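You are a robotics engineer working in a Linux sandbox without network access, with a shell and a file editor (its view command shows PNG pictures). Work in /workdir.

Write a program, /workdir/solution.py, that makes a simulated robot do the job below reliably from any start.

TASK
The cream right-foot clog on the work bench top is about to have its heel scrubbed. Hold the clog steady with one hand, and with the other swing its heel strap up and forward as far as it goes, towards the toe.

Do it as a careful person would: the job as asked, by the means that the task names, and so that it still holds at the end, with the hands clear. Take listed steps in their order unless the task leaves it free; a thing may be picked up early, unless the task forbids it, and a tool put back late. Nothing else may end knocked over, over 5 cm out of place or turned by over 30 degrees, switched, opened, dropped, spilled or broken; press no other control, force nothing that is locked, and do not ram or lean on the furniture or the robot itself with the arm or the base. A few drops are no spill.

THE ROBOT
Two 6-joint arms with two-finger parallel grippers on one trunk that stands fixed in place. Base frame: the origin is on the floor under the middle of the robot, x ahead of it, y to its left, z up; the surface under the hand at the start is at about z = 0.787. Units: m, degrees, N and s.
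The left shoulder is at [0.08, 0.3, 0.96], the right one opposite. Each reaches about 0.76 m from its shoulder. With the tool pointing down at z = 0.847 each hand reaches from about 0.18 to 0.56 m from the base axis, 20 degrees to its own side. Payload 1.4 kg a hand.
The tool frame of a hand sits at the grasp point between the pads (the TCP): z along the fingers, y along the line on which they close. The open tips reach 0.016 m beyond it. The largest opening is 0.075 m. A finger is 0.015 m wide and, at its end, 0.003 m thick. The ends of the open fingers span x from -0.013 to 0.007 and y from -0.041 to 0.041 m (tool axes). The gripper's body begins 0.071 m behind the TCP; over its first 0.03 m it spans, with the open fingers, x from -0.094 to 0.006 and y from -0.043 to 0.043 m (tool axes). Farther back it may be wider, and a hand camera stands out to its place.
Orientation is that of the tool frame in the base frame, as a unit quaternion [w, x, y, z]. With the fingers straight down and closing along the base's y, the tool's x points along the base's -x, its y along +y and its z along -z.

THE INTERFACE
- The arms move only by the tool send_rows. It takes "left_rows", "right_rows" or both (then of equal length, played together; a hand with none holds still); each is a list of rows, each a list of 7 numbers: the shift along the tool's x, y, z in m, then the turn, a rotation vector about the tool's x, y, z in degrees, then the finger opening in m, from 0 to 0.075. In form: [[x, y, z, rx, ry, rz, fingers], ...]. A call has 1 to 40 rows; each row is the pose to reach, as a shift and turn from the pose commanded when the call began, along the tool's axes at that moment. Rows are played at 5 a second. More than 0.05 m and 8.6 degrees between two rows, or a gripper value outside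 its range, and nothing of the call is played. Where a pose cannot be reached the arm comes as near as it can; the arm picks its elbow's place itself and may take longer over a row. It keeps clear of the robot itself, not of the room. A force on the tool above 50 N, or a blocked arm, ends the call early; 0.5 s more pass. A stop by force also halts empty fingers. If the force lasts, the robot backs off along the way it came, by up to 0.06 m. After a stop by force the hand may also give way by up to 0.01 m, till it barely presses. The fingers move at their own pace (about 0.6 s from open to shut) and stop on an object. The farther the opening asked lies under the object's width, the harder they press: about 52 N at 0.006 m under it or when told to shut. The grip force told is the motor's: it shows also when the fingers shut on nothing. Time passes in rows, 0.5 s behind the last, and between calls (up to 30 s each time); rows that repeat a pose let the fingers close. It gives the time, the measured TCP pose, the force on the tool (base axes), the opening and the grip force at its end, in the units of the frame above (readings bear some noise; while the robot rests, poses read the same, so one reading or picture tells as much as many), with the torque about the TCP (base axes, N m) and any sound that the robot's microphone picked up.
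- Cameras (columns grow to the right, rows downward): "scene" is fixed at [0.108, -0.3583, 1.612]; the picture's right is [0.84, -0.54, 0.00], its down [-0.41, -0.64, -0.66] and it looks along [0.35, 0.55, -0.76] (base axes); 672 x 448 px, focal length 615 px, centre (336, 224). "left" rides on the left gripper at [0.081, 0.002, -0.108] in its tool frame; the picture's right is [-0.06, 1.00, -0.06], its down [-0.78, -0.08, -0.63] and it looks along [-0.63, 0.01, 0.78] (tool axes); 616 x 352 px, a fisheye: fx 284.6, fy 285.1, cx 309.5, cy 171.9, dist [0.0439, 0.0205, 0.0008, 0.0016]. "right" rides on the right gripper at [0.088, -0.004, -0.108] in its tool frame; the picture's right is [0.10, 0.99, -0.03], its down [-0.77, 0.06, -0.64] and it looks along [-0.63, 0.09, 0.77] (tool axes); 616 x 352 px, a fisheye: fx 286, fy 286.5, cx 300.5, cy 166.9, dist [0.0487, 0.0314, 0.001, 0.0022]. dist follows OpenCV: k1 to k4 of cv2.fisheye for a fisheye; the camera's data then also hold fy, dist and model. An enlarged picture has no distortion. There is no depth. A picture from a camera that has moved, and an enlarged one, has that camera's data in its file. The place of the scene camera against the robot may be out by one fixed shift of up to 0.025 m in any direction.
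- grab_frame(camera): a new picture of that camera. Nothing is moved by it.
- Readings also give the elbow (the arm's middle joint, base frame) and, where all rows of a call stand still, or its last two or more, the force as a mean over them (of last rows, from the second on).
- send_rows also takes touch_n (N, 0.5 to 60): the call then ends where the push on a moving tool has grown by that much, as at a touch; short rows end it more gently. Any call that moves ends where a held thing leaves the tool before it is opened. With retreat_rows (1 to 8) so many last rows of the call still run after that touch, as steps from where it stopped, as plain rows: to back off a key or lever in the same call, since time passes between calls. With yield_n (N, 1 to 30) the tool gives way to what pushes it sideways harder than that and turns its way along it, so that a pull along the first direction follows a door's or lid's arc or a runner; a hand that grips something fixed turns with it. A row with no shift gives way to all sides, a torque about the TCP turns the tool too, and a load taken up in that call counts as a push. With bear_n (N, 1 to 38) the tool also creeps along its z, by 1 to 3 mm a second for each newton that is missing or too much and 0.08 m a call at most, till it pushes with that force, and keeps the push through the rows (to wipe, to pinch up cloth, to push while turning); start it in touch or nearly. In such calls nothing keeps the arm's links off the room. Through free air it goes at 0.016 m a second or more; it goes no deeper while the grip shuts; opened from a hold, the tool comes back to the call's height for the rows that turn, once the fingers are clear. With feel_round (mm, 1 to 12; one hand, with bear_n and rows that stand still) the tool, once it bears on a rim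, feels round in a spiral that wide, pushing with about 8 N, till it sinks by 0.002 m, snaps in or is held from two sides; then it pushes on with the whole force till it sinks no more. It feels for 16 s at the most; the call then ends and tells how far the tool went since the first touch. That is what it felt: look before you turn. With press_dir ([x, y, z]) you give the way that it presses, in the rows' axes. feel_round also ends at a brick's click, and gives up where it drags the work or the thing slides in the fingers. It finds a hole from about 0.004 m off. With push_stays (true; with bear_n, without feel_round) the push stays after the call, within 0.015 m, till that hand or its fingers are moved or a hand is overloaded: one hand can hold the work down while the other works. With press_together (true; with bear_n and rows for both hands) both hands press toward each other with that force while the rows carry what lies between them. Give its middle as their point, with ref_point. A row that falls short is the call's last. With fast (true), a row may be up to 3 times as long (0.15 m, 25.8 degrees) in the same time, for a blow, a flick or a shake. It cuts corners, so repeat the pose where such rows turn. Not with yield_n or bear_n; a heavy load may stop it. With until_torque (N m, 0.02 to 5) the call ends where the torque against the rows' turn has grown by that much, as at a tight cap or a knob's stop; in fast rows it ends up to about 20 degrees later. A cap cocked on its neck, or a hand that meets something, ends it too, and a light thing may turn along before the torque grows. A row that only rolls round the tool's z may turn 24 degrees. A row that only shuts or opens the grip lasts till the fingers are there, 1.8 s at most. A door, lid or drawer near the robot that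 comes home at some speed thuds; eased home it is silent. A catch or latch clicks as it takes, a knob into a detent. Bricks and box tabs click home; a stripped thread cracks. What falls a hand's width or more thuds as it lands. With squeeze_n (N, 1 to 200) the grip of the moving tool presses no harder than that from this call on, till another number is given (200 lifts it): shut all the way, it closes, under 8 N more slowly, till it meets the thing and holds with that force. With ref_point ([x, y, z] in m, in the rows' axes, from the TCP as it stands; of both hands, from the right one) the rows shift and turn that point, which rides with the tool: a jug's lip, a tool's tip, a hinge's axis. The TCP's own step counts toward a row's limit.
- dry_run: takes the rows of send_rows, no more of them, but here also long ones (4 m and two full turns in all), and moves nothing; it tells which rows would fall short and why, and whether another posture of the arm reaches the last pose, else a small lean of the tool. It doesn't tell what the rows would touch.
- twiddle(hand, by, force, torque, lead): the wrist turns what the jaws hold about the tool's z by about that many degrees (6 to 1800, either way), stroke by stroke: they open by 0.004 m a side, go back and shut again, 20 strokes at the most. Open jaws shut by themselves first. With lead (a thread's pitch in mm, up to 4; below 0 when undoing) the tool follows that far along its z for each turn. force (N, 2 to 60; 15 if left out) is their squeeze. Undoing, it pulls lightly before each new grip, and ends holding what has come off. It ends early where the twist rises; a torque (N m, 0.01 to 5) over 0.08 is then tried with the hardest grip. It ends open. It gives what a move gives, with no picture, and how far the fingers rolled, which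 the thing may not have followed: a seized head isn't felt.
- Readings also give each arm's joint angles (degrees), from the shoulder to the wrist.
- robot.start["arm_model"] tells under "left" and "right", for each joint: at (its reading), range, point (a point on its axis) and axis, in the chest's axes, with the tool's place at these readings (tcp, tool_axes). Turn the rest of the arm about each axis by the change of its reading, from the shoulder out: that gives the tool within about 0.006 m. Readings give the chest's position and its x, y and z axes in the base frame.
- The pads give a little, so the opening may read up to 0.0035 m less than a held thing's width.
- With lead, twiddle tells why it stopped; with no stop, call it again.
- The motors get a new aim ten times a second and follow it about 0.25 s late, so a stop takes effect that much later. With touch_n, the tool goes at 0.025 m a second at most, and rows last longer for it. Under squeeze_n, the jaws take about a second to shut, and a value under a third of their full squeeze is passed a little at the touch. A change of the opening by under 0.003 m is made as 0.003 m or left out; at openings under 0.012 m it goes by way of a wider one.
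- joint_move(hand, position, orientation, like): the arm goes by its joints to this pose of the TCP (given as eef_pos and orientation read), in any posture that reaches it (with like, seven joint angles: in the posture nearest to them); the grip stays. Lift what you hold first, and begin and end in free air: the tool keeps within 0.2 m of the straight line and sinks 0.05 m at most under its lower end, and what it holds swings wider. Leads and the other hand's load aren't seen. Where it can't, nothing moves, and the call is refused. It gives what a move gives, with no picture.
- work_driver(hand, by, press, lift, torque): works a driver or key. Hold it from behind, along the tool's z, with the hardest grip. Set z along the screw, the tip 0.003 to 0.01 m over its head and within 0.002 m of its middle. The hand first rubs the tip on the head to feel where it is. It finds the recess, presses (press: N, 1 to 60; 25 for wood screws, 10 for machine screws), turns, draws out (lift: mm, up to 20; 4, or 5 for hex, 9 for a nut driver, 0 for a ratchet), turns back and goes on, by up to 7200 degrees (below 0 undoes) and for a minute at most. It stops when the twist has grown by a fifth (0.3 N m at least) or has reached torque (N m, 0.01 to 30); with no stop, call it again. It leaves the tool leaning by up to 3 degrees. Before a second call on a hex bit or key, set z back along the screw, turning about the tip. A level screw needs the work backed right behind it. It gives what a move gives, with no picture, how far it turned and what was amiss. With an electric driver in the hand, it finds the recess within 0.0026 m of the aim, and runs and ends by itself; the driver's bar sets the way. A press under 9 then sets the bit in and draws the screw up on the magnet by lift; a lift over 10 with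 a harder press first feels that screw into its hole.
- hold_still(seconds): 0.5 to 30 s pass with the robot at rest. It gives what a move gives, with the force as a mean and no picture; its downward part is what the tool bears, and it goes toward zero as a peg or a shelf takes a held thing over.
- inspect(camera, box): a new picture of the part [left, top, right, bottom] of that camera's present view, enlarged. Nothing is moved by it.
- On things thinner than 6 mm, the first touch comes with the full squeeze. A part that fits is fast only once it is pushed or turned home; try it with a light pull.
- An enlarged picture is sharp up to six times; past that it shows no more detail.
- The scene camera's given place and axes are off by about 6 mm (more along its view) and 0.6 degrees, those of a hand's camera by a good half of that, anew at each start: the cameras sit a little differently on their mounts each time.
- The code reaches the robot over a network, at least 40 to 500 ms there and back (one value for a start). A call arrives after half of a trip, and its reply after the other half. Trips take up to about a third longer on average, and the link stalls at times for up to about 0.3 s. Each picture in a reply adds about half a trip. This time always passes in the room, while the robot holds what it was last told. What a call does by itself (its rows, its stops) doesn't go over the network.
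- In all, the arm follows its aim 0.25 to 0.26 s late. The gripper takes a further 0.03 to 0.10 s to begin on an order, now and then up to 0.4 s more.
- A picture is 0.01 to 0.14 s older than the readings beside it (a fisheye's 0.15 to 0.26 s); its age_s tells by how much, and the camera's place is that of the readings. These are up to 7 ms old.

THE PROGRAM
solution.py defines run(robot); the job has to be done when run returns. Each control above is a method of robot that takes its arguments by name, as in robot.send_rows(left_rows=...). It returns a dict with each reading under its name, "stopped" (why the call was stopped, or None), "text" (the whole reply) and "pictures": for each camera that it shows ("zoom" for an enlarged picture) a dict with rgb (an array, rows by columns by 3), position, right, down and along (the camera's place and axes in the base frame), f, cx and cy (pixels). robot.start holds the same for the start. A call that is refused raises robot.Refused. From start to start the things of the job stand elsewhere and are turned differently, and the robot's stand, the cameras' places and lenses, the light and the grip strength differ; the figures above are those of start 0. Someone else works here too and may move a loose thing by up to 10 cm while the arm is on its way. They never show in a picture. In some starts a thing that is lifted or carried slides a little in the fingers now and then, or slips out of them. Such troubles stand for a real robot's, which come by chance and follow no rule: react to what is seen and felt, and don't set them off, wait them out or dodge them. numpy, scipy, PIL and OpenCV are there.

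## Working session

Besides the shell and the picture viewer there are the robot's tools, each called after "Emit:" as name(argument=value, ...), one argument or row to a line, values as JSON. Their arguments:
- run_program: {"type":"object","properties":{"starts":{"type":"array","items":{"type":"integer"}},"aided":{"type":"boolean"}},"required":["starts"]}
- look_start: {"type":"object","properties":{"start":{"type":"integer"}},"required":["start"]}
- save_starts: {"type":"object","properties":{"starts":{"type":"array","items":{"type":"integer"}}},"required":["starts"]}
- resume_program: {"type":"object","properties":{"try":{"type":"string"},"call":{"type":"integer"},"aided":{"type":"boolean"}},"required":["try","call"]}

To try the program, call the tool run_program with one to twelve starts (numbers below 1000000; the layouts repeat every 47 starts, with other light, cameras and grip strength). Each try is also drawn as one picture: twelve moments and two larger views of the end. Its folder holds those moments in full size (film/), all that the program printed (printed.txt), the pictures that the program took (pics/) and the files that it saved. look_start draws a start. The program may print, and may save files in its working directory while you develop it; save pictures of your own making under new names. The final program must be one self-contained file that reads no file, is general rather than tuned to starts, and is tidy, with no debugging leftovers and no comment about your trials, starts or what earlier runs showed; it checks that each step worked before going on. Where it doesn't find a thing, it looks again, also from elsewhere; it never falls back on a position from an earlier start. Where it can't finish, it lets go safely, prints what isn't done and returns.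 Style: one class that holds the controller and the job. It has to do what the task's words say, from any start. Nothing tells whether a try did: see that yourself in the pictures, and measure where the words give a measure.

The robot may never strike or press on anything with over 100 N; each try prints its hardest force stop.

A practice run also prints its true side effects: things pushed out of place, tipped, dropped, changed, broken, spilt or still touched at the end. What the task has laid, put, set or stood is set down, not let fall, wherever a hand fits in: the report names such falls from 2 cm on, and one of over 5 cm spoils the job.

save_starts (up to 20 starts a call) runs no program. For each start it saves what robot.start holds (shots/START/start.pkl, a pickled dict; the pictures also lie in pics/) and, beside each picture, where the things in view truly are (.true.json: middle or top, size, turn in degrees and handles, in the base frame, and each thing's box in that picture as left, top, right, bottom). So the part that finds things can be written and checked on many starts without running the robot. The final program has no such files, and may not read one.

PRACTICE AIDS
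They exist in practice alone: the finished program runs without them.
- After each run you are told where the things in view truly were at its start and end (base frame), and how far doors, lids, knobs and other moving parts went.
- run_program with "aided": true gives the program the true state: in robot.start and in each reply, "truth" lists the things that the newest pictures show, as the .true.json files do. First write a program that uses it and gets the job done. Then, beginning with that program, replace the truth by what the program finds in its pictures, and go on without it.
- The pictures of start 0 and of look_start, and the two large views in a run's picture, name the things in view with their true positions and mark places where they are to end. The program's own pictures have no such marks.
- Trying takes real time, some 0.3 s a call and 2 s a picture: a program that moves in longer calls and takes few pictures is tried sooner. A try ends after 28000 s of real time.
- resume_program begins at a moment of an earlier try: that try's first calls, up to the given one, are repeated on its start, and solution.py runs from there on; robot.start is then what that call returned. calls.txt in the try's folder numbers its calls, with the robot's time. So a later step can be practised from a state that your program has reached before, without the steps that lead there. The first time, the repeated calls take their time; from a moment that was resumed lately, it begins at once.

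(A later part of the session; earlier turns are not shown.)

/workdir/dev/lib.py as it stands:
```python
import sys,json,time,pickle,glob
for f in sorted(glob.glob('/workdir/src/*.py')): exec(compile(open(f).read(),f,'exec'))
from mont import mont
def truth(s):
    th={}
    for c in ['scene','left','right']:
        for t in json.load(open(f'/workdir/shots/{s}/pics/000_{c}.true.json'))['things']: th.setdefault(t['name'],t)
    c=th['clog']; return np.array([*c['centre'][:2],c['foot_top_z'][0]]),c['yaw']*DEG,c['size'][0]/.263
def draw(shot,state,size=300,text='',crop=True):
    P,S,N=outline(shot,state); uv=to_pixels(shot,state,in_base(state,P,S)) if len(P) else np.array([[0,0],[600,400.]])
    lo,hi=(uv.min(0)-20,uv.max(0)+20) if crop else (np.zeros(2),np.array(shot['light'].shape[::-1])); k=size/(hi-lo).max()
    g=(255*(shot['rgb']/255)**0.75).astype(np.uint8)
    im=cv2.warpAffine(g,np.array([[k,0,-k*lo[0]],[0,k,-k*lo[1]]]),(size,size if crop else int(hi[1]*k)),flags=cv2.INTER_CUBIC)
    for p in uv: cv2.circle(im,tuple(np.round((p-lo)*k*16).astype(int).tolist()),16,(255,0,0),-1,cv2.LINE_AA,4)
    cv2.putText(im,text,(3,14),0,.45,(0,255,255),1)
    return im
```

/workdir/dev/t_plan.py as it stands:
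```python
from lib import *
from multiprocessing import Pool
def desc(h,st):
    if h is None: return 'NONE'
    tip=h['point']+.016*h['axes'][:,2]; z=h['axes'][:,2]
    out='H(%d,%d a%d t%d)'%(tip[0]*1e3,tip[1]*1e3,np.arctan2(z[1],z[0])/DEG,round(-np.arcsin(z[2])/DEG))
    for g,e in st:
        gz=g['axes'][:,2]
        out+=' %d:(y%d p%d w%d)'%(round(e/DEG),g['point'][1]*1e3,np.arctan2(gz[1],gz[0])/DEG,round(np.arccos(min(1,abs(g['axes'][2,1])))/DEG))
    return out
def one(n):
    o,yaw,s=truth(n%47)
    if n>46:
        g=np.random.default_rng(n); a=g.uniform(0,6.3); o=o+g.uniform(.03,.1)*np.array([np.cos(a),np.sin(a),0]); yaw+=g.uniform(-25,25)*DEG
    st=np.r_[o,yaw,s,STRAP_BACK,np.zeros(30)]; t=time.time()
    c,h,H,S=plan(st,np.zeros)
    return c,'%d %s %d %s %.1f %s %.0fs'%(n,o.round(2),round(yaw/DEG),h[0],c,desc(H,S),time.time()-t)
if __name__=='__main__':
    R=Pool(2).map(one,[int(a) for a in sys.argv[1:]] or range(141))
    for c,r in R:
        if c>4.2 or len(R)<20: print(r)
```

```bash
cd /workdir && cat src/c_plan.py
```

```text
FROM_CLOG = distance_field(sole_grid(60), upper_grid(40))
FROM_STRAP = distance_field(strap_grid(60) * [1, 1, 1.15])
GRIP_OPENING = 0.042
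STAND_OFF = 0.07
WORST_PLAN = 20.0


def combinations(*values):
    return np.array(list(itertools.product(*values)), float).T


def with_strap_at(state, angle):
    return np.r_[state[:STRAP], angle, state[STRAP + 1:]]


def joints_at(hand, state, touch, back=0.0):
    """Joint readings that put the hand at a touch (a tool pose on clog or strap), or so far short of it."""
    part = turn(state[YAW] * UP) @ strap_turn(state[STRAP] * touch["on_strap"])
    rotation = part @ touch["axes"]
    position = in_base(state, touch["point"].reshape(-1, 3), touch["on_strap"]).reshape(touch["point"].shape)
    return joints_for(hand, position - back * rotation[..., 2], rotation) - state[OFFSET[hand]]


def trunk_room(centres, radii):
    """How far a hand and its forearm are from the robot's trunk."""
    return (np.maximum(centres[..., 0] - 0.15, centres[..., 2] - 0.905) - radii)[..., :-4].min(-1)


def clearances(hand, state, q, opening):
    """The room round the arm, that of its fingers from the clog, and that of its fingers from the strap."""
    centres, radii = arm_balls(hand, q + state[OFFSET[hand]], opening)
    local = (centres - state[PLACE]) @ turn(state[YAW] * UP) / state[SIZE]
    bench = local[..., 2] * state[SIZE] - radii
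    clog = FROM_CLOG(local) * state[SIZE] - radii
    strap = FROM_STRAP((local - HINGE) @ strap_turn(state[STRAP])) * state[SIZE] - radii
    room = np.min([bench.min(-1), trunk_room(centres, radii), np.minimum(clog, strap)[..., FINGER_BALLS:].min(-1)], 0)
    return room, clog[..., :FINGER_BALLS].min(-1), strap[..., :FINGER_BALLS].min(-1)


def pick(touches, which):
    return {key: value[which] for key, value in touches.items()}


def aimed_axes(heading, tilt, roll):
    """Tool axes that point along a level heading, tilted down, and rolled from the camera hanging below."""
    level = np.stack([np.broadcast_to(-UP, heading.shape), np.cross(UP, heading), heading], -1)
    return level @ turn(np.outer(tilt, [0, 1, 0])) @ turn(np.outer(roll, UP))


def heel_holds():
    """Shut fingers laid over the heel's rim, under the strap."""
    def rim(t):
        width, _, _, height = SOLE(np.abs(t))
        return vectors(-0.96 * HALF_LENGTH * np.cos(t), 0.86 * np.sign(t) * width, height) / 1000

    where, skew, tilt, roll = combinations(range(-36, 37, 9), range(-60, 61, 15), (18, 26, 34),
                                           (-110, -90, -70, -50, 50, 70, 90, 110)) * DEG
    inward = unit(np.cross(rim(where + 0.02) - rim(where - 0.02), UP))
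    heading = apply(turn(np.outer(skew, UP)), inward)
    axes = aimed_axes(heading, tilt, roll)
    point = rim(where) + 0.014 * heading / np.cos(0.7 * skew)[:, None] + 0.008 * UP - 0.016 * axes[..., 2]
    cost = where ** 2 + (skew / 1.6) ** 2 + ((tilt - 0.42) / 0.45) ** 2 + ((np.abs(roll) - np.pi / 2) / 0.9) ** 2
    return point, axes, 16 * unit(0.1 * inward - UP), cost


def upper_holds():
    """Shut fingertips set on the ridge of the upper."""
    x, heading, tilt, roll = combinations((4, 20, 36, 44, 52), np.arange(0, 360, 20) * DEG,
                                          np.arange(20, 81, 15) * DEG, np.arange(-135, 136, 45) * DEG)
    axes = aimed_axes(vectors(np.cos(heading), np.sin(heading), 0), tilt, roll)
    point = vectors(x, 0, UPPER(np.arccos(-x / HALF_LENGTH))[0] + 10) / 1000 - 0.016 * axes[..., 2]
    push = unit(np.array([-0.3, 0, -1]))
    return point, axes, np.tile(32 * push, (len(x), 1)), 0.3 + (1 - axes[..., 2] @ push) ** 2


def all_holds():
    """Ways to hold the clog down: tool poses that rest on it, the push (N) and how awkward each is."""
    point, axes, push, cost = (np.concatenate(parts) for parts in zip(heel_holds(), upper_holds()))
    fingers = hand_balls(0)[:FINGER_BALLS]
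    for _ in range(4):
        point -= np.outer((FROM_CLOG(point[:, None] + fingers[:, :3] @ inverse(axes)) - fingers[:, 3]).min(-1), UP)
    return {"point": point, "axes": axes, "push": push, "cost": cost, "on_strap": np.zeros(len(cost), bool)}


def all_grips():
    """Ways to pinch the strap from edge to edge, and how awkward each is."""
    bearing, skew, twist, flip = combinations(np.arange(-30, 31, 6) * DEG, np.arange(-60, 61, 10) * DEG,
                                              np.arange(-30, 31, 10) * DEG, (-1, 1))
    along = unit(strap_line(bearing + 0.01) - strap_line(bearing - 0.01))
    z, y = apply(turn(np.outer(skew, UP)), np.cross(along, UP)), np.outer(flip, UP)
    axes = turn(twist[:, None] * along) @ np.stack([np.cross(y, z), y, z], -1)
    cost = (twist / 0.5) ** 2 + (skew / 1.2) ** 2 + bearing ** 2
    return {"point": strap_line(bearing) + apply(axes, [0.003, 0, 0.002]), "axes": axes, "cost": cost,
            "on_strap": np.ones(len(cost), bool)}


HOLDS, GRIPS = all_holds(), all_grips()


def reach_cost(hand, state, touches, opening, force, torque):
    """Which touches the hand reaches, its joints there, the cost of that, and the fingers' clearances."""
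    q = joints_at(hand, state, touches)
    which = np.flatnonzero(joint_room(q) > 2 * DEG)
    q = q[which]
    room, from_clog, from_strap = clearances(hand, state, q, opening)
    aim = lean(hand, q, np.broadcast_to(force, (len(touches["cost"]), 3))[which], torque)
    cost = (touches["cost"][which] + shortfall(room, 0.008, 0.022) + shortfall(joint_room(q), 4 * DEG, 20 * DEG)
            + shortfall(joint_room(aim), 2 * DEG, 10 * DEG) + shortfall(trunk_room(*arm_balls(hand, aim, 0)), 0, 0.02))
    return which, q, cost, from_clog, from_strap


def entry_cost(hand, state, touches, opening):
    """The cost of the straight way in to touches, or out of them."""
    cost = 0
    for back in (STAND_OFF / 2, STAND_OFF):
        q = joints_at(hand, state, touches, back)
        cost = np.maximum(cost, shortfall(joint_room(q), 2 * DEG, 8 * DEG)
                          + shortfall(np.min(clearances(hand, state, q, opening), 0), 0.002, 0.01))
    return cost


def hold_costs(hand, state, angles):
    """The cost of keeping each hold while the strap passes through these angles."""
    push = HOLDS["push"] @ turn(state[YAW] * UP).T
    worst = 0
    for angle in angles:
        which, q, cost, _, from_strap = reach_cost(hand, with_strap_at(state, angle), HOLDS, 0, push, (0, 0, 0))
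        worst = np.maximum(worst, cost + shortfall(from_strap, 0.002, 0.011))
    worst += np.maximum(*(entry_cost(hand, with_strap_at(state, angle), pick(HOLDS, which), 0) for angle in angles[[0, -1]]))
    lever = 0.07 - (HOLDS["point"] + 0.016 * HOLDS["axes"][..., 2])[which, 0] + 0.04 * max(angles[0] - 45 * DEG, 0)
    return which, q, worst + shortfall(lever, 0.018, 0.07)


def grip_costs(hand, state, angles):
    """For each grip at each strap angle: the joints, the cost of being there and that of getting in or out."""
    heading = turn(state[YAW] * UP)
    shape = len(GRIPS["cost"]), len(angles)
    joints, there, entry = np.zeros((*shape, 6)), np.full(shape, np.inf), np.full(shape, np.inf)
    for k, angle in enumerate(angles):
        now = with_strap_at(state, angle)
        which, q, cost, from_clog, _ = reach_cost(hand, now, GRIPS, GRIP_OPENING,
                                                  8 * heading @ strap_turn(angle) @ UP, 1.2 * heading[:, 1])
        joints[which, k], there[which, k] = q, cost + shortfall(from_clog, 0.001, 0.008)
        entry[which, k] = entry_cost(hand, now, pick(GRIPS, which), GRIP_OPENING)
    return joints, there, entry


def cheapest_strokes(there, entry):
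    """Splits the swing into strokes, each with a grip of its own. Gives the cost and (grip, last angle's index)s."""
    last = there.shape[1] - 1
    plans = {last: (0.0, [])}
    for i in reversed(range(last)):
        cost = np.maximum.accumulate(there[:, i:], 1) + np.maximum(entry[:, i:], entry[:, [i]]) + 0.6
        plans[i] = min((cost[:, j - i].min() + plans[j][0], [(cost[:, j - i].argmin(), j)] + plans[j][1])
                       for j in range(i + 1, last + 1))
    return plans[0]


def plan_swing(holder, state, end, jitter):
    """The cheapest way to swing the strap to `end` under one hold: cost, holder, hold and (grip, angle) strokes."""
    swinger = OTHER[holder]
    angles = np.linspace(state[STRAP], end, 2 + int(abs(end - state[STRAP]) / (15 * DEG)))
    holds, hold_joints, hold_cost = hold_costs(holder, state, angles)
    grip_joints, there, entry = grip_costs(swinger, state, angles)
    hold_cost, there = hold_cost + jitter(len(holds)), there + jitter(len(there))[:, None]
    usable = there < there.min(0) + 3
    centres, radii = arm_balls(swinger, grip_joints[usable] + state[OFFSET[swinger]], GRIP_OPENING)
    least = cheapest_strokes(there, entry)[0]
    best = (WORST_PLAN, holder, None, [])
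    order = np.argsort(hold_cost)
    for h in np.r_[order[:40], order[40:400:4]]:
        if hold_cost[h] + least > best[0] - 0.15:
            break
        gaps = gap_between((centres, radii), arm_balls(holder, hold_joints[h] + state[OFFSET[holder]], 0))
        beside = np.full(there.shape, np.inf)
        beside[usable] = there[usable] + shortfall(gaps, 0.006, 0.018)
        cost, strokes = cheapest_strokes(beside, entry)
        if cost + hold_cost[h] < best[0]:
            best = cost + hold_cost[h], holder, pick(HOLDS, holds[h]), [(pick(GRIPS, g), angles[k]) for g, k in strokes]
    return best


def plan(state, jitter):
    """The best swing for the whole way, or for its first part if a change of hold makes that much easier."""
    def best(start, end):
        return min((plan_swing(hand, with_strap_at(state, start), end, jitter) for hand in SIDE), key=lambda p: p[0])

    choice = best(state[STRAP], STRAP_FORWARD)
    for middle in (80 * DEG, 50 * DEG):
        if choice[0] > 4.5 and middle > state[STRAP] + 15 * DEG:
            cost, *first = best(state[STRAP], middle)
            cost += best(middle, STRAP_FORWARD)[0] + 1.5
            if cost < choice[0]:
                choice = cost, *first
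    return choice
```

```bash
cd /workdir && cat src/d_job.py
```

```text
PARKED = np.array([0, 0, 75, 75, 0, 0]) * DEG
FRICTION_LAG = np.array([0.14, 0.45, 0.25, 0.35, 0.23, 0.2]) * DEG
GOOD_FIT = 0.55
ATTEMPTS = 5
OVERSWING = 5 * DEG


class Setback(Exception):
    """A step did not work; the hands let go and the job is taken up again from a new look."""


class ClogJob:
    def __init__(self, robot):
        self.robot = robot
        self.reply = robot.start
        self.aim = {hand: self.joints(hand) for hand in SIDE}
        self.opening = {hand: WIDE_OPEN for hand in SIDE}
        self.last_view = {hand: self.joints(hand) for hand in SIDE}
        self.state, self.covariance = FIRST_GUESS.copy(), np.diag(FIRST_SPREAD ** 2)
        self.rng = np.random.default_rng(0)
        self.holding = self.gripping = None
        self.lost = True

    # Moving

    def joints(self, hand):
        return read_joints(self.reply, hand)

    def pose(self, hand, q=None):
        """The tool's true pose at joint readings q, by default the present ones."""
        return pose_of(hand, (self.joints(hand) if q is None else q) + self.state[OFFSET[hand]])

    def send(self, hand, aims, pace=1.0, **options):
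        """Leads the arm's aim through these joint angles."""
        corners = np.vstack([self.aim[hand], aims])
        fine = np.concatenate([np.linspace(a, b, 30) for a, b in zip(corners, corners[1:])])
        position, axes = pose_of(hand, fine)
        turns = Rotation.from_matrix(inverse(axes[:-1]) @ axes[1:]).magnitude()
        shifts = np.linalg.norm(np.diff(position, axis=0), axis=1)
        length = np.r_[0, np.cumsum(np.maximum(shifts / 0.035, turns / (7 * DEG)))] / pace
        marks = np.r_[np.linspace(0, length[-1], int(length[-1]) + 2)[1:], length[-1]]
        steps = np.stack([np.interp(marks, length, angles) for angles in fine.T], -1)
        for part in np.array_split(steps, 1 + (len(steps) - 1) // 40):
            origin, frame = pose_of(hand, self.aim[hand])
            position, axes = pose_of(hand, part)
            rows = np.c_[(position - origin) @ frame, Rotation.from_matrix(frame.T @ axes).as_rotvec(degrees=True),
                         np.full(len(part), self.opening[hand])]
            self.reply = self.robot.send_rows(**{hand + "_rows": rows.tolist()}, **options)
            self.aim[hand] = part[-1]
            if self.reply["stopped"] or "out of reach" in self.reply["text"]:
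                raise Setback(f"the {hand} arm stopped short: {self.reply['stopped'] or 'out of reach'}")

    def move(self, hand, path, pace=1.0, **options):
        """Moves through free air, aiming ahead by what the joints' friction holds back."""
        path = np.atleast_2d(path)
        lead = FRICTION_LAG * np.tanh(np.diff(path, axis=0, prepend=[self.joints(hand)]) / (0.15 * DEG))
        try:
            self.send(hand, path + lead, pace, **options)
        finally:
            self.aim[hand] = np.clip(self.aim[hand], self.joints(hand) - FRICTION_LAG, self.joints(hand) + FRICTION_LAG)

    def glide(self, hand, goal, pace=0.25, **options):
        """Moves the tool in a straight line to the pose at joint readings `goal`."""
        (start, start_axes), (end, end_axes) = pose_of(hand, self.joints(hand)), pose_of(hand, goal)
        share = np.linspace(0, 1, 5)[1:, None]
        axes = start_axes @ turn(share * Rotation.from_matrix(start_axes.T @ end_axes).as_rotvec())
        self.move(hand, joints_for(hand, start + share * (end - start), axes), pace, **options)

    def miss(self, hand, goal):
        return np.linalg.norm(self.pose(hand)[0] - self.pose(hand, goal)[0])

    def set_fingers(self, hand, opening, **options):
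        self.opening[hand] = opening
        self.send(hand, self.aim[hand], **options)

    def free_room(self, hand, q):
        """The room between an arm at q and the clog, the bench, the trunk and the other arm."""
        other = OTHER[hand]
        gap = gap_between(arm_balls(hand, q + self.state[OFFSET[hand]], self.opening[hand]),
                          arm_balls(other, self.joints(other) + self.state[OFFSET[other]], self.opening[other]))
        return np.min([gap, *clearances(hand, self.state, q, self.opening[hand])], 0)

    def travel(self, hand, goal):
        """Goes to `goal` along a curve that keeps clear of things."""
        start = self.joints(hand)
        share = np.linspace(0, 1, 16)[1:, None]
        vias = (start + goal) / 2 + self.rng.normal(size=(250, 6)) * np.linspace(0, 0.7, 250)[:, None] * [.5, .7, .7, 1, 1, 1]
        paths = (1 - share) ** 2 * start + 2 * share * (1 - share) * vias[:, None] + share ** 2 * goal
        room = self.free_room(hand, paths)
        steps = np.linalg.norm(np.diff(pose_of(hand, paths)[0], axis=1), axis=-1)
        cost = (shortfall(room, 0.01, 0.07) + shortfall(joint_room(paths), 1 * DEG, 6 * DEG)).mean(1) + steps.sum(1)
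        best = np.argmin(cost + 0.05 * np.linalg.norm(vias - vias[0], axis=1))
        if room[best].min() < min(0.005, self.free_room(hand, start)):
            raise Setback(f"no clear way for the {hand} arm")
        self.move(hand, paths[best])

    # Seeing

    def shoot(self, camera):
        return make_shot(camera, self.robot.grab_frame(camera=camera)["pictures"][camera], self.reply)

    def doubt(self, index, spread):
        index = np.r_[index]
        self.covariance[index, index] += np.square(spread)

    def look(self, camera):
        """Takes a picture and, if the clog is about where it was thought to be, refines the estimate."""
        shot = self.shoot(camera)
        self.doubt((0, 1, YAW), (0.0015, 0.0015, 0.7 * DEG))
        if camera in SIDE:
            moved = np.linalg.norm(self.joints(camera) - self.last_view[camera])
            self.doubt(OFFSET[camera], np.interp(moved, [0, 1], [0.1, 0.5]) * DEG)
            self.last_view[camera] = self.joints(camera)
        share, state, covariance = track(shot, self.state, self.covariance, self.rng)
        if share >= GOOD_FIT:
            self.state, self.covariance = state, covariance
        return share >= GOOD_FIT

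    def keep_sight(self, hand):
        if not self.look(hand):
            self.lost = True
            raise Setback("the clog isn't seen where it was")

    def viewpoint(self, hand):
        """Joint readings from which the hand's camera sees the whole clog from above."""
        q = PARKED + self.rng.uniform([-60, -25, -35, -60, -50, -40], [60, 55, 35, 5, 50, 40], (30000, 6)) * DEG
        tcp, axes = self.pose(hand, q)
        sight = self.state[PLACE] + MIDDLE - tcp - apply(axes, [0.085, 0, -0.108])
        cost = (shortfall((unit(sight) * apply(axes, [-0.45, 0, 0.893])).sum(-1), 0.97, 1)
                + ((np.linalg.norm(sight, axis=1) - 0.35) / 0.08) ** 2 + shortfall(-unit(sight)[:, 2], 0.4, 0.7)
                + shortfall(SIDE[hand] * (tcp[:, 1] - self.state[1]), 0, 0.12) + 0.2 * (q[:, 4:] ** 2).sum(1))
        q, cost = q[np.argsort(cost)[:300]], np.sort(cost)[:300]
        return q[np.argmin(cost + shortfall(self.free_room(hand, q), 0.06, 0.12))]

    def find(self):
        """Searches the whole bench with each camera, and again with the arms raised and turned."""
        for swivel in (None, 0, -22, 25):
            if swivel is not None:
                self.park(swivel * DEG)
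            for camera in MOUNT:
                share, state, covariance = search(self.shoot(camera), self.state, self.covariance, self.rng)
                if share >= GOOD_FIT + 0.1:
                    self.state, self.covariance, self.lost = state, covariance, False
                    self.doubt((0, 1, 2, YAW), (0.008, 0.008, 0.01, 3 * DEG))
                    return
        raise Setback("the clog isn't in sight")

    def survey(self):
        """Measures the clog and its strap with both hands' cameras."""
        if self.lost:
            self.find()
        for hand in SIDE:
            self.travel(hand, self.viewpoint(hand))
            self.keep_sight(hand)

    def park(self, swivel=0.0):
        for hand in SIDE:
            self.travel(hand, np.r_[SIDE[hand] * swivel, PARKED[1:]])

    # The job

    def stand_before(self, hand, touch, opening):
        self.opening[hand] = opening
        self.travel(hand, joints_at(hand, self.state, touch, STAND_OFF))
        self.keep_sight(hand)

    def reach_in(self, hand, touch):
        self.glide(hand, joints_at(hand, self.state, touch, STAND_OFF / 2))
        self.keep_sight(hand)
        self.glide(hand, joints_at(hand, self.state, touch))
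        self.keep_sight(hand)
        goal = joints_at(hand, self.state, touch)
        if self.miss(hand, goal) > 0.0015:
            self.move(hand, goal, 0.25)
        if self.miss(hand, goal) > 0.006:
            raise Setback(f"the {hand} hand doesn't get to its place")

    def hold_down(self, hand, hold):
        """Sets the shut fingers on the clog and leans on them, first lightly to feel that it bears them."""
        above = {**hold, "point": hold["point"] + 0.005 * UP}
        self.stand_before(hand, above, 0.0)
        self.holding = hand
        self.reach_in(hand, above)
        resting, push = joints_at(hand, self.state, hold), turn(self.state[YAW] * UP) @ hold["push"]
        self.send(hand, lean(hand, resting, -4 * UP), 0.15)
        for share in (0.5, 1):
            self.send(hand, lean(hand, self.joints(hand), share * push), 0.3)
            self.note = f"want rest {np.round(1000 * (self.pose(hand)[0] - self.pose(hand, resting)[0]) @ turn(self.state[YAW] * UP))}"
            if self.miss(hand, resting) > 0.018:
                raise Setback("the holding fingers don't rest on the clog")
        self.held_at = self.joints(hand)
        self.doubt((0, 1, YAW), (0.003, 0.003, 1.5 * DEG))

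    def grip_strap(self, hand, grip):
        self.stand_before(hand, grip, GRIP_OPENING)
        self.gripping = hand
        self.reach_in(hand, grip)
        self.set_fingers(hand, 0.0)
        self.check_hands()

    def check_hands(self):
        if not 0.013 < self.reply[self.gripping + "_finger_gap"] < 0.034:
            raise Setback("the strap isn't between the fingers")
        if self.miss(self.holding, self.held_at) > 0.02:
            raise Setback("the clog isn't held steady")

    def swing(self, hand, grip, end):
        """Turns the gripped strap about its hinge step by step, leaning harder as long as it lags."""
        heading = turn(self.state[YAW] * UP)

        def bearing():
            x, _, z = (self.pose(hand)[0] - self.state[PLACE]) @ heading - HINGE * self.state[SIZE]
            return np.arctan2(z, -x)

        def path(angle):
            return joints_at(hand, with_strap_at(self.state, angle), grip)

        start, zero, torque = self.state[STRAP], bearing() - self.state[STRAP], 1.2
        if end >= STRAP_FORWARD:
            end += OVERSWING
        self.doubt((0, 1, YAW, STRAP), (0.008, 0.008, 4 * DEG, 10 * DEG))
        for angle in np.linspace(start, end, 2 + int((end - start) / (14 * DEG)))[1:]:
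            force = 2 * torque * heading @ strap_turn(angle) @ UP - np.interp(angle, [0.8, 1.8], [0, 6]) * UP
            lead = FRICTION_LAG * np.sign(path(angle) - path(angle - 0.1))
            self.send(hand, lean(hand, path(angle), force, 0.8 * torque * heading[:, 1]) + lead, 0.35)
            reached = bearing() - zero
            self.state[STRAP] = min(reached, STRAP_FORWARD)
            torque = np.clip(torque + 6 * (angle - reached), 0.3, 3)
            self.note = f"want {angle / DEG:.0f} now {reached / DEG:.0f} torque {torque:.1f} holder {1000 * self.miss(self.holding, self.held_at):.0f}"
            self.check_hands()
            if angle - reached > 20 * DEG:
                raise Setback("the strap doesn't follow")

    def back_off(self, hand, lift):
        position, axes = pose_of(hand, self.joints(hand))
        backs = np.linspace(0, STAND_OFF, 5)[:, None]
        self.move(hand, joints_for(hand, position + lift * UP - backs * axes[:, 2], axes), 0.4)

    def release_strap(self):
        hand, self.gripping = self.gripping, None
        if hand:
            self.send(hand, self.joints(hand), 0.3)
            self.set_fingers(hand, GRIP_OPENING)
            self.back_off(hand, 0)
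            self.look(hand)

    def release_clog(self):
        hand, self.holding = self.holding, None
        if hand:
            self.send(hand, self.joints(hand), 0.4)
            self.back_off(hand, 0.006)
            self.doubt((0, 1, YAW), (0.004, 0.004, 2 * DEG))

    def strap_is_forward(self):
        return self.state[STRAP] - np.sqrt(self.covariance[STRAP, STRAP]) > STRAP_FORWARD - 5 * DEG

    def attempt(self, number):
        """Looks, and unless the strap is forward holds the clog and swings it. Tells whether it was forward."""
        self.survey()
        if self.strap_is_forward():
            return True
        _, holder, hold, strokes = plan(self.state, lambda count: self.rng.uniform(0, 0.3 * number, count))
        self.note = ("PLAN", holder, hold, strokes, _)
        if not strokes:
            raise Setback("the hands don't reach the clog and its strap")
        self.hold_down(holder, hold)
        for grip, end in strokes:
            self.grip_strap(OTHER[holder], grip)
            self.swing(OTHER[holder], grip, end)
            self.release_strap()
        return False

    def guarded(self, step, *arguments):
        try:
            return step(*arguments)
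        except (Setback, self.robot.Refused) as trouble:
            print("Setback:", trouble)
            self.note = f"SETBACK {trouble}"
            return False

    def run(self):
        for hand in SIDE:
            self.guarded(self.move, hand, [np.r_[self.joints(hand)[0], (self.joints(hand) + PARKED)[1:] / 2], PARKED])
        for number in range(ATTEMPTS):
            done = self.guarded(self.attempt, number)
            self.guarded(self.release_strap)
            self.guarded(self.release_clog)
            if done:
                break
        self.guarded(self.park)
        print("The heel strap is right forward." if done else "Not done: the heel strap isn't seen to be right forward.")


def run(robot):
    ClogJob(robot).run()
```

```bash
cd /workdir && cat src/b_vision.py; cat dev/wrap.py dev/sum.py dev/show.py
```

```text
# What the pictures estimate, in one vector: the clog's place, yaw, size and strap angle, each
# camera's shift and turn on its mount, and how far each arm's joints are from their readings.
PLACE, YAW, SIZE, STRAP = slice(0, 3), 3, 4, 5
MOUNT = {"scene": slice(6, 12), "left": slice(12, 18), "right": slice(18, 24)}
OFFSET = {"left": slice(24, 30), "right": slice(30, 36)}
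FIRST_GUESS = np.r_[0.53, 0, 0.73, 0, 0.95, STRAP_BACK, np.zeros(30)]
FIRST_SPREAD = np.r_[0.2, 0.2, 0.06, np.pi, 0.05, 3 * DEG, 0.01, 0.01, 0.016, [0.4 * DEG] * 3,
                     ([0.0025] * 3 + [0.3 * DEG] * 3) * 2, [1.8 * DEG] * 12]


def clog_mesh():
    """Corners, whether each belongs to the strap, quads, and edges as two corners and two quads."""
    grids = [sole_grid(31), upper_grid(19), strap_grid(31)]
    corners = np.concatenate([g.reshape(-1, 3) for g in grids])
    quads, first = [], 0
    for grid in grids:
        index = first + np.arange(grid.size // 3).reshape(grid.shape[:2])
        beside = np.roll(index, -1, 1)
        quads += np.stack([index[:-1], index[1:], beside[1:], beside[:-1]], -1).reshape(-1, 4).tolist()
        first += index.size
    edges = {}
    for number, quad in enumerate(quads):
        for i in range(4):
            edges.setdefault(tuple(sorted((quad[i - 1], quad[i]))), []).append(number)
    on_strap = np.arange(first) >= first - grids[-1].size // 3
    return corners, on_strap, np.array(quads), np.array([[*ends, at[0], at[-1]] for ends, at in edges.items()])


CORNERS, ON_STRAP, QUADS, EDGES = clog_mesh()


def strap_turn(angle):
    return turn(np.multiply.outer(angle, [0, 1, 0]))


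def in_base(state, points, on_strap):
    """Points of the clog or of its strap in the base frame, for one state or many."""
    points = np.where(np.asarray(on_strap)[..., None], HINGE + points @ inverse(strap_turn(state[..., STRAP])), points)
    heading = turn(state[..., YAW, None] * UP)
    return state[..., None, PLACE] + state[..., None, None, SIZE] * (points @ inverse(heading))


def camera_pose(shot, state):
    camera, position, axes = shot["camera"], shot["position"], shot["axes"]
    if camera in SIDE:
        read_tcp, read_axes = pose_of(camera, shot["joints"][camera])
        tcp, tool_axes = pose_of(camera, shot["joints"][camera] + state[..., OFFSET[camera]])
        error = tool_axes @ read_axes.T
        position, axes = tcp + apply(error, position - read_tcp), error @ axes
    mount = state[..., MOUNT[camera]]
    return position + apply(axes, mount[..., :3]), axes @ turn(mount[..., 3:])


def to_pixels(shot, state, points):
    position, axes = camera_pose(shot, state)
    x, y, z = np.moveaxis((points - position[..., None, :]) @ axes, -1, 0)
    if shot.get("model") == "fisheye":
        aside = np.hypot(x, y) + 1e-9
        angle = np.arctan2(aside, z)
        gain = angle * np.polyval([*shot["dist"][::-1], 1], np.minimum(angle, 1.25) ** 2) / aside
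    else:
        gain = 1 / np.maximum(z, 0.01)
    return vectors(shot["cx"] + shot["f"] * gain * x, shot["cy"] + shot.get("fy", shot["f"]) * gain * y)


def pixels_per_mm(shot, state):
    return shot["f"] / np.linalg.norm(state[PLACE] + MIDDLE - camera_pose(shot, state)[0]) / 1000


def sample(image, pixels):
    return ndimage.map_coordinates(image, [pixels[..., 1], pixels[..., 0]], order=1, mode="nearest")


def in_view(shot, state, points):
    """Which points lie inside the picture and behind neither arm."""
    pixels = to_pixels(shot, state, points)
    seen = ((pixels > 4) & (pixels < np.array(shot["light"].shape[::-1]) - 5)).all(-1)
    eye = camera_pose(shot, state)[0]
    sight, depth = unit(points - eye), np.linalg.norm(points - eye, axis=-1)
    for hand in SIDE:
        centres, radii = arm_balls(hand, shot["joints"][hand] + state[OFFSET[hand]], shot["opening"][hand])
        nearest = eye + np.clip(sight @ (centres - eye).T, 0, depth[:, None])[..., None] * sight[:, None]
        margin = 0.003 if hand == shot["camera"] else 0.008
        apart = np.linalg.norm(centres - eye, axis=-1) > radii + 0.03
        seen &= ~((np.linalg.norm(nearest - centres, axis=-1) < radii + margin) & apart).any(-1)
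    return seen


def outline(shot, state):
    """The model's visible silhouette: points on it, whether on the strap, and outward normals in the picture."""
    corners = in_base(state, CORNERS, ON_STRAP)
    pixels = np.clip(to_pixels(shot, state, corners), -2000, 2000)
    quads = pixels[QUADS]
    mask = np.zeros(2 * np.array(shot["light"].shape), np.uint8)
    for quad in np.round(quads * 32).astype(np.int32):
        cv2.fillConvexPoly(mask, quad, 1, cv2.LINE_8, 4)
    a, b = quads[:, 2] - quads[:, 0], quads[:, 3] - quads[:, 1]
    facing = a[:, 0] * b[:, 1] > a[:, 1] * b[:, 0]
    ends = EDGES[(facing[EDGES[:, 2]] != facing[EDGES[:, 3]]) | (EDGES[:, 2] == EDGES[:, 3]), :2]
    ends = ends[np.linalg.norm(pixels[ends[:, 1]] - pixels[ends[:, 0]], axis=-1) > 2 * pixels_per_mm(shot, state)]
    normals = unit((pixels[ends[:, 1]] - pixels[ends[:, 0]])[:, ::-1] * [1, -1])
    behind, ahead = (sample(mask, 2 * (pixels[ends].mean(1) + step * normals)).astype(int) for step in (-1.1, 1.1))
    keep = (behind != ahead) & in_view(shot, state, corners[ends].mean(1))
    return CORNERS[ends[keep]].mean(1), ON_STRAP[ends[keep, 0]], (normals * (behind - ahead)[:, None])[keep]


def cream_map(shot, state, around):
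    """How much each pixel looks like the clog: yellower than the bench mat, but not as yellow as wood."""
    across = np.linspace(-around, around, 25)
    mat = state[PLACE] + vectors(across[:, None], across, 0).reshape(-1, 3)
    pixels = to_pixels(shot, state, mat)[in_view(shot, state, mat)]
    if len(pixels) < 10:
        return np.zeros_like(shot["light"])
    yellower = shot["yellow"] - np.percentile(sample(shot["yellow"], pixels), 30)
    lighter = shot["light"] - np.median(sample(shot["light"], pixels))
    cream = np.interp(yellower, [0, 0.16, 0.4, 0.6], [0, 1, 1, 0]) * np.interp(lighter, [-1.3, -0.8], [0, 1])
    return cream.astype(np.float32)


def rough_fit(shot, cream, state, covariance, blurs_mm, rng, count=300):
    """Draws states ever closer round those whose silhouette parts cream from the rest. Gives score and state."""
    score = 0.0
    for blur_mm in blurs_mm:
        points, on_strap, normals = outline(shot, state)
        if len(points) < 20:
            return 0.0, state
        blur = max(blur_mm * pixels_per_mm(shot, state), 1)
        image = cv2.GaussianBlur(cream, (0, 0), blur)
        guesses = rng.multivariate_normal(state, covariance, count, method="eigh", check_valid="ignore")
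        pixels = to_pixels(shot, guesses, in_base(guesses, points, on_strap))
        step = 1.5 * blur * normals
        scores = (sample(image, pixels - step) - sample(image, pixels + step)).sum(-1) / (len(points) + 20)
        best = guesses[np.argsort(scores)[-count // 12:]]
        score, state, covariance = scores.max(), best.mean(0), 0.85 * np.cov(best.T) + 0.15 * covariance
    return score, state


def find_edges(shot, pixels, normals, reach):
    """How far along each normal the clog's edge lies in the picture, and how sure that is."""
    steps = np.arange(-2 * np.ceil(reach) - 4, 2 * np.ceil(reach) + 5) / 2
    lines = (pixels[:, None] + normals[:, None] * steps[:, None]
             + np.multiply.outer([-1.5, 0, 1.5], normals[:, None, ::-1] * [1, -1]))
    yellow, light = sample(shot["yellow"], lines).mean(0), np.exp(sample(shot["light"], lines).mean(0))
    fall = ndimage.correlate1d(yellow, np.array([1, 1, 1, 1, 0, -1, -1, -1, -1]) / 4)[:, 4:-4]
    contrast = np.abs(light[:, 6:-2] - light[:, 2:-6]) / light.mean(1, keepdims=True)
    strength = fall + 0.25 * contrast * np.clip(fall / 0.04 + 0.3, 0, 1)
    steps = steps[4:-4]
    best = np.argmax(strength * (1 - 0.4 * (steps / steps[-1]) ** 2), 1)
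    sure = np.clip((strength[np.arange(len(best)), best] - 0.03) / 0.07, 0, 1)
    return steps[best], sure * (np.abs(steps[best]) < steps[-1])


def fine_fit(shot, state, prior, covariance):
    """An iterated Kalman update on the silhouette's edges. Gives the share that fits, state and covariance."""
    information = np.linalg.inv(covariance)
    for reach_mm in (12, 9, 6, 4, 3, 3):
        points, on_strap, normals = outline(shot, state)
        if len(points) < 20:
            return 0.0, prior, covariance
        scale = pixels_per_mm(shot, state)
        reach = max(reach_mm * scale, 2.5)
        nudged = state + 1e-6 * np.eye(len(state) + 1, len(state))
        pixels = to_pixels(shot, nudged, in_base(nudged, points, on_strap))
        slopes = ((pixels[:-1] - pixels[-1]) * normals).sum(-1).T / 1e-6
        misses, sure = find_edges(shot, pixels[-1], normals, reach)
        change = np.zeros_like(state)
        for _ in range(5):
            weights = sure / (1 + ((misses - slopes @ change) / (0.3 * reach)) ** 2) / (1 + (2 * scale) ** 2)
            total = information + slopes.T @ (slopes * weights[:, None])
            change = np.linalg.solve(total, slopes.T @ (weights * misses) + information @ (prior - state))
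        state = state + change
    return np.mean((sure > 0.2) * (np.abs(misses) < 0.6 * reach)), state, np.linalg.inv(total)


def read_joints(reply, hand):
    j = np.array(reply[hand + "_joint angles"]) * DEG
    return np.array([-SIDE[hand] * j[0], j[1], j[3], j[4], SIDE[hand] * (j[5] - np.pi / 2), -SIDE[hand] * j[6]])


def make_shot(camera, picture, reply):
    """A picture with its colour maps and the arms' readings."""
    log = np.log(cv2.GaussianBlur(np.asarray(picture["rgb"], np.float32), (0, 0), 0.7) + 6)
    axes = Rotation.from_matrix(np.stack([picture[key] for key in ("right", "down", "along")], -1)).as_matrix()
    return {**picture, "camera": camera, "position": np.array(picture["position"]), "axes": axes,
            "yellow": log @ np.float32([0.35, 0.65, -1]), "light": log.mean(-1),
            "joints": {hand: read_joints(reply, hand) for hand in SIDE},
            "opening": {hand: reply[hand + "_finger_gap"] for hand in SIDE}}


def track(shot, state, covariance, rng):
    """Fits the model near its estimate; a fit that is too far from it counts as none. Gives what fine_fit gives."""
    cream = cream_map(shot, state, 0.22)
    guesses = [state] + [rough_fit(shot, cream, state, covariance, (12, 8, 5, 3), rng, 500)[1] for _ in range(2)]
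    fits = [fine_fit(shot, guess, state, covariance) for guess in guesses]
    likely = [fit for fit in fits if (fit[1] - state) @ np.linalg.solve(covariance, fit[1] - state) < 7 ** 2]
    return max(likely, key=lambda fit: fit[0], default=(0.0, state, covariance))


def search(shot, state, covariance, rng):
    """Looks for the clog all over the bench, turned any way. Gives what fine_fit gives."""
    state, covariance = state.copy(), covariance.copy()
    state[:2] = FIRST_GUESS[:2]
    covariance[[0, 1, YAW], :] = covariance[:, [0, 1, YAW]] = 0
    covariance[[0, 1, YAW], [0, 1, YAW]] = np.square([0.03, 0.03, 15 * DEG])
    cream = cream_map(shot, state, 0.25)
    scale = pixels_per_mm(shot, state)
    blobs = cv2.GaussianBlur(cream, (0, 0), 35 * scale) - cv2.GaussianBlur(cream, (0, 0), 110 * scale)
    places = vectors(np.arange(0.22, 0.95, 0.015)[:, None], np.arange(-0.6, 0.6, 0.015), state[PLACE][2])
    seen = in_view(shot, state, places.reshape(-1, 3) + MIDDLE).reshape(places.shape[:2])
    response = sample(blobs, to_pixels(shot, state, places + MIDDLE)) * seen
    peaks = (response == ndimage.maximum_filter(response, 13)) & (response > max(0.08, 0.4 * response.max()))
    rough = []
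    for place in places[peaks][np.argsort(-response[peaks])[:4]]:
        sight = place + MIDDLE - shot["position"]
        along_sight = np.eye(len(state))
        along_sight[:2, 2] = sight[:2] / sight[2]
        spread = along_sight @ covariance @ along_sight.T
        for yaw in np.arange(0, 360, 30) * DEG:
            state[PLACE], state[YAW] = place, yaw
            rough.append((*rough_fit(shot, cream, state.copy(), spread, (16, 10, 6, 4), rng), spread))
    rough.sort(key=lambda fit: -fit[0])
    fits = [(0.0, state, covariance)]
    for _, guess, spread in rough[:6]:
        prior = state.copy()
        prior[:2] = guess[:2] - spread[:2, 2] / spread[2, 2] * (guess[2] - state[2])
        prior[YAW] = guess[YAW]
        fits.append(fine_fit(shot, guess, prior, spread))
    return max(fits, key=lambda fit: fit[0])




# ---- development wrapper
import pickle, traceback, time, sys
_LOG = []
class _Spy:
    def __init__(s, robot): s.r = robot; s.start = robot.start; s.Refused = robot.Refused; s.job = None
    def __getattr__(s, name):
        def call(**k):
            r = getattr(s.r, name)(**k)
            stack = [f.name for f in traceback.extract_stack()[:-1] if hasattr(ClogJob, f.name) and f.name not in ('run', 'send')]
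            _LOG.append(dict(kind='call', name=name, args=k, reply=r, stack=stack, state=s.job.state.copy(), cov=s.job.covariance.copy(), aim=dict(s.job.aim), cpu=time.process_time()))
            return r
        return call
def _hook(name):
    f = getattr(ClogJob, name)
    def g(self, *a, **k):
        if name != 'look': _LOG.append(dict(kind=name, args=a, state=self.state.copy()))
        r = f(self, *a, **k)
        if name == 'look': _LOG.append(dict(kind='look', camera=a[0], ok=r, share=_FITS[-1][0] if len(_FITS) < 2 else max(f[0] for f in _FITS), fit=max(_FITS, key=lambda f: f[0])[1], state=self.state.copy()))
        _FITS.clear()
        return r
    setattr(ClogJob, name, g)
_FITS = []
_fine = fine_fit
def fine_fit(*a, **k):
    r = _fine(*a, **k); _FITS.append(r); return r
_search = search
def search(*a, **k):
    r = _search(*a, **k); _FITS.clear(); _LOG.append(dict(kind='look', camera='search ' + a[0]['camera'], ok=r[0] > GOOD_FIT, share=r[0], fit=r[1], state=r[1])); return r
_hook('look')
ClogJob.note = property(None, lambda s, v: _LOG.append(dict(kind='note', text=v)))
def run(robot):
    spy = _Spy(robot); job = spy.job = ClogJob(spy)
    try: job.run()
    except BaseException: _LOG.append(dict(kind='note', text=traceback.format_exc()[-900:])); print('EXC', traceback.format_exc()[-200:])
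    pickle.dump((robot.start, _LOG), open('log.pkl', 'wb'))
from lib import *
from t_plan import desc
def summ(run):
    start,L=pickle.load(open(run+'/log.pkl','rb')); out=run.split('start')[1]+':'; n=0; T=None; sw=[]; shares=[]; t=0
    def tru(r,T):
        t={x['name']:x for x in r.get('truth',[])}; T=dict(T or {}); T.update(t); return T
    T=tru(start,None)
    def flush():
        nonlocal out,sw
        if sw:
            a=np.array(sw); out+=' [s%.0f tilt%d mv%d yw%d tq%.1f F%d g%.0f-%.0f]'%(a[-1,0],a[:,1].max(),np.linalg.norm(a[:,2:4]-a[0,2:4],axis=1).max()*1e3,abs((a[:,4]-a[0,4]+180)%360-180).max(),np.median(a[1:,5]) if len(a)>1 else 0,a[:,6].max(),a[:,7].min()*1e3,a[:,7].max()*1e3); sw=[]
    for e in L:
        if e['kind']=='call':
            n+=1; r=e['reply']; T0=T; T=tru(r,T); t=r.get('time_s',t)
            if 'clog' in T0 and 'swing' not in e['stack']:
                d=np.linalg.norm(np.subtract(T['clog']['centre'],T0['clog']['centre']))
                if d>.004: out+=' (%d %s MOVED %d %d)'%(n,e['stack'][-2 if e['stack'][-1]=='move' else -1],d*1e3,(T['clog']['yaw']-T0['clog']['yaw']+180)%360-180)
            if e['name']!='send_rows': continue
            h=[k[:-5] for k in e['args'] if k.endswith('t_rows')][0]
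            if 'right heel strap' in T and ('swing' in e['stack'] or e['stack'][-2:]==['grip_strap','set_fingers']):
                c,s=T['clog'],T['right heel strap']; F=np.array(r.get(h+'_mean force',r[h+'_wrist_force'])); M=np.array(r[h+'_moment']); tcp=pose_of(h,read_joints(r,h)+e['state'][OFFSET[h]])[0]
                sw.append([s['now'],c['tilt'],*c['centre'][:2],c['yaw'],-(M+np.cross(tcp-s['pivot'],F))@s['axis'],np.linalg.norm(F),r[h+'_finger_gap']])
            else: flush()
        elif e['kind']=='look':
            if e['ok']: shares.append(e['share'])
            else: out+=' (%d BADLOOK %s %.2f)'%(n,e['camera'],e['share'])
            st=e['state']
        elif e['kind']=='note':
            x=e['text']
            if x[0]=='PLAN': out+=' %s %.1f %s'%(x[1][0],x[4],desc(*x[2:4]))
            elif not x.startswith('want'): flush(); out+=' <%d %s>'%(n,x[8:] if x.startswith('SETB') else x)
    print(out,'| fit%.2f est%.0f n%d %ds'%(min(shares),st[STRAP]/DEG,n,t))
for run in sys.argv[1:]: summ(run)
from lib import *
from t_plan import desc
import os
def tr(r):
    t={x['name']:x for x in r.get('truth',[])}
    if 'clog' not in t: return ''
    c=t['clog']; return 'T(%d %d y%d t%d s%s)'%(c['centre'][0]*1e3,c['centre'][1]*1e3,c['yaw'],c['tilt'],round(t['right heel strap']['now']) if 'right heel strap' in t else '?')
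def show(run,level):
    start,L=pickle.load(open(run+'/log.pkl','rb')); ims=[]; reply=start; last=''; n=0
    t={x['name']:x for x in start.get('truth',[])}
    print('==',run,(t['clog']['foot_top_z'][0],round(t['clog']['size'][0]/.263,3)) if 'clog' in t else '',tr(start)); last=tr(start)
    shot=make_shot('scene',start['pictures']['scene'],start)
    for e in L:
        if e['kind']=='call':
            r=e['reply']; n+=1
            if e['name'] in('grab_frame','inspect'): c=e['args']['camera']; shot=make_shot(c,list(r['pictures'].values())[0] if c not in r['pictures'] else r['pictures'][c],reply); continue
            if e['name']=='dry_run': continue
            reply=r; h=[k[:-5] for k in e['args'] if k.endswith('t_rows')] or ['left']; h=h[0]; T=tr(r)
            if level>2 or r['stopped'] or 'out of reach' in r['text'] or (level>0 and T and T!=last) or (level>1 and 'move' not in e['stack']):
                print(n,h[0],'>'.join(e['stack'][-2:]),'F',np.round(r[h+'_wrist_force']).astype(int),'g%.1f'%(r[h+'_finger_gap']*1e3),T if T!=last else '',r['stopped'] or '',r['text'][:200] if 'out of reach' in r['text'] else '')
            last=T or last
        elif e['kind']=='look':
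            s=e['state']; ims.append(draw(shot,e['fit'],480,'%d %s %.2f'%(n,e['camera'],e['share']),False)[:320])
            if level>1 or not e['ok']: print(n,'  look',e['camera'],'%.2f'%e['share'],(s[:3]*1e3).round().astype(int),'y%.1f k%.3f s%.0f'%(((s[3]/DEG+180)%360-180),s[4],s[5]/DEG))
        elif e['kind']=='note' and e['text'][0]=='PLAN': print(n,'PLAN',e['text'][1],'%.1f'%e['text'][4],desc(*e['text'][2:4]))
        elif e['kind']=='note' and (level>0 or not e['text'].startswith('want')): print('     ',e['text'])
    return ims
if __name__=='__main__':
    ims=[]
    for run in sys.argv[2:]: ims+=show(run,int(sys.argv[1]))
    mont(ims[:24],'pics/m.png',4)
```

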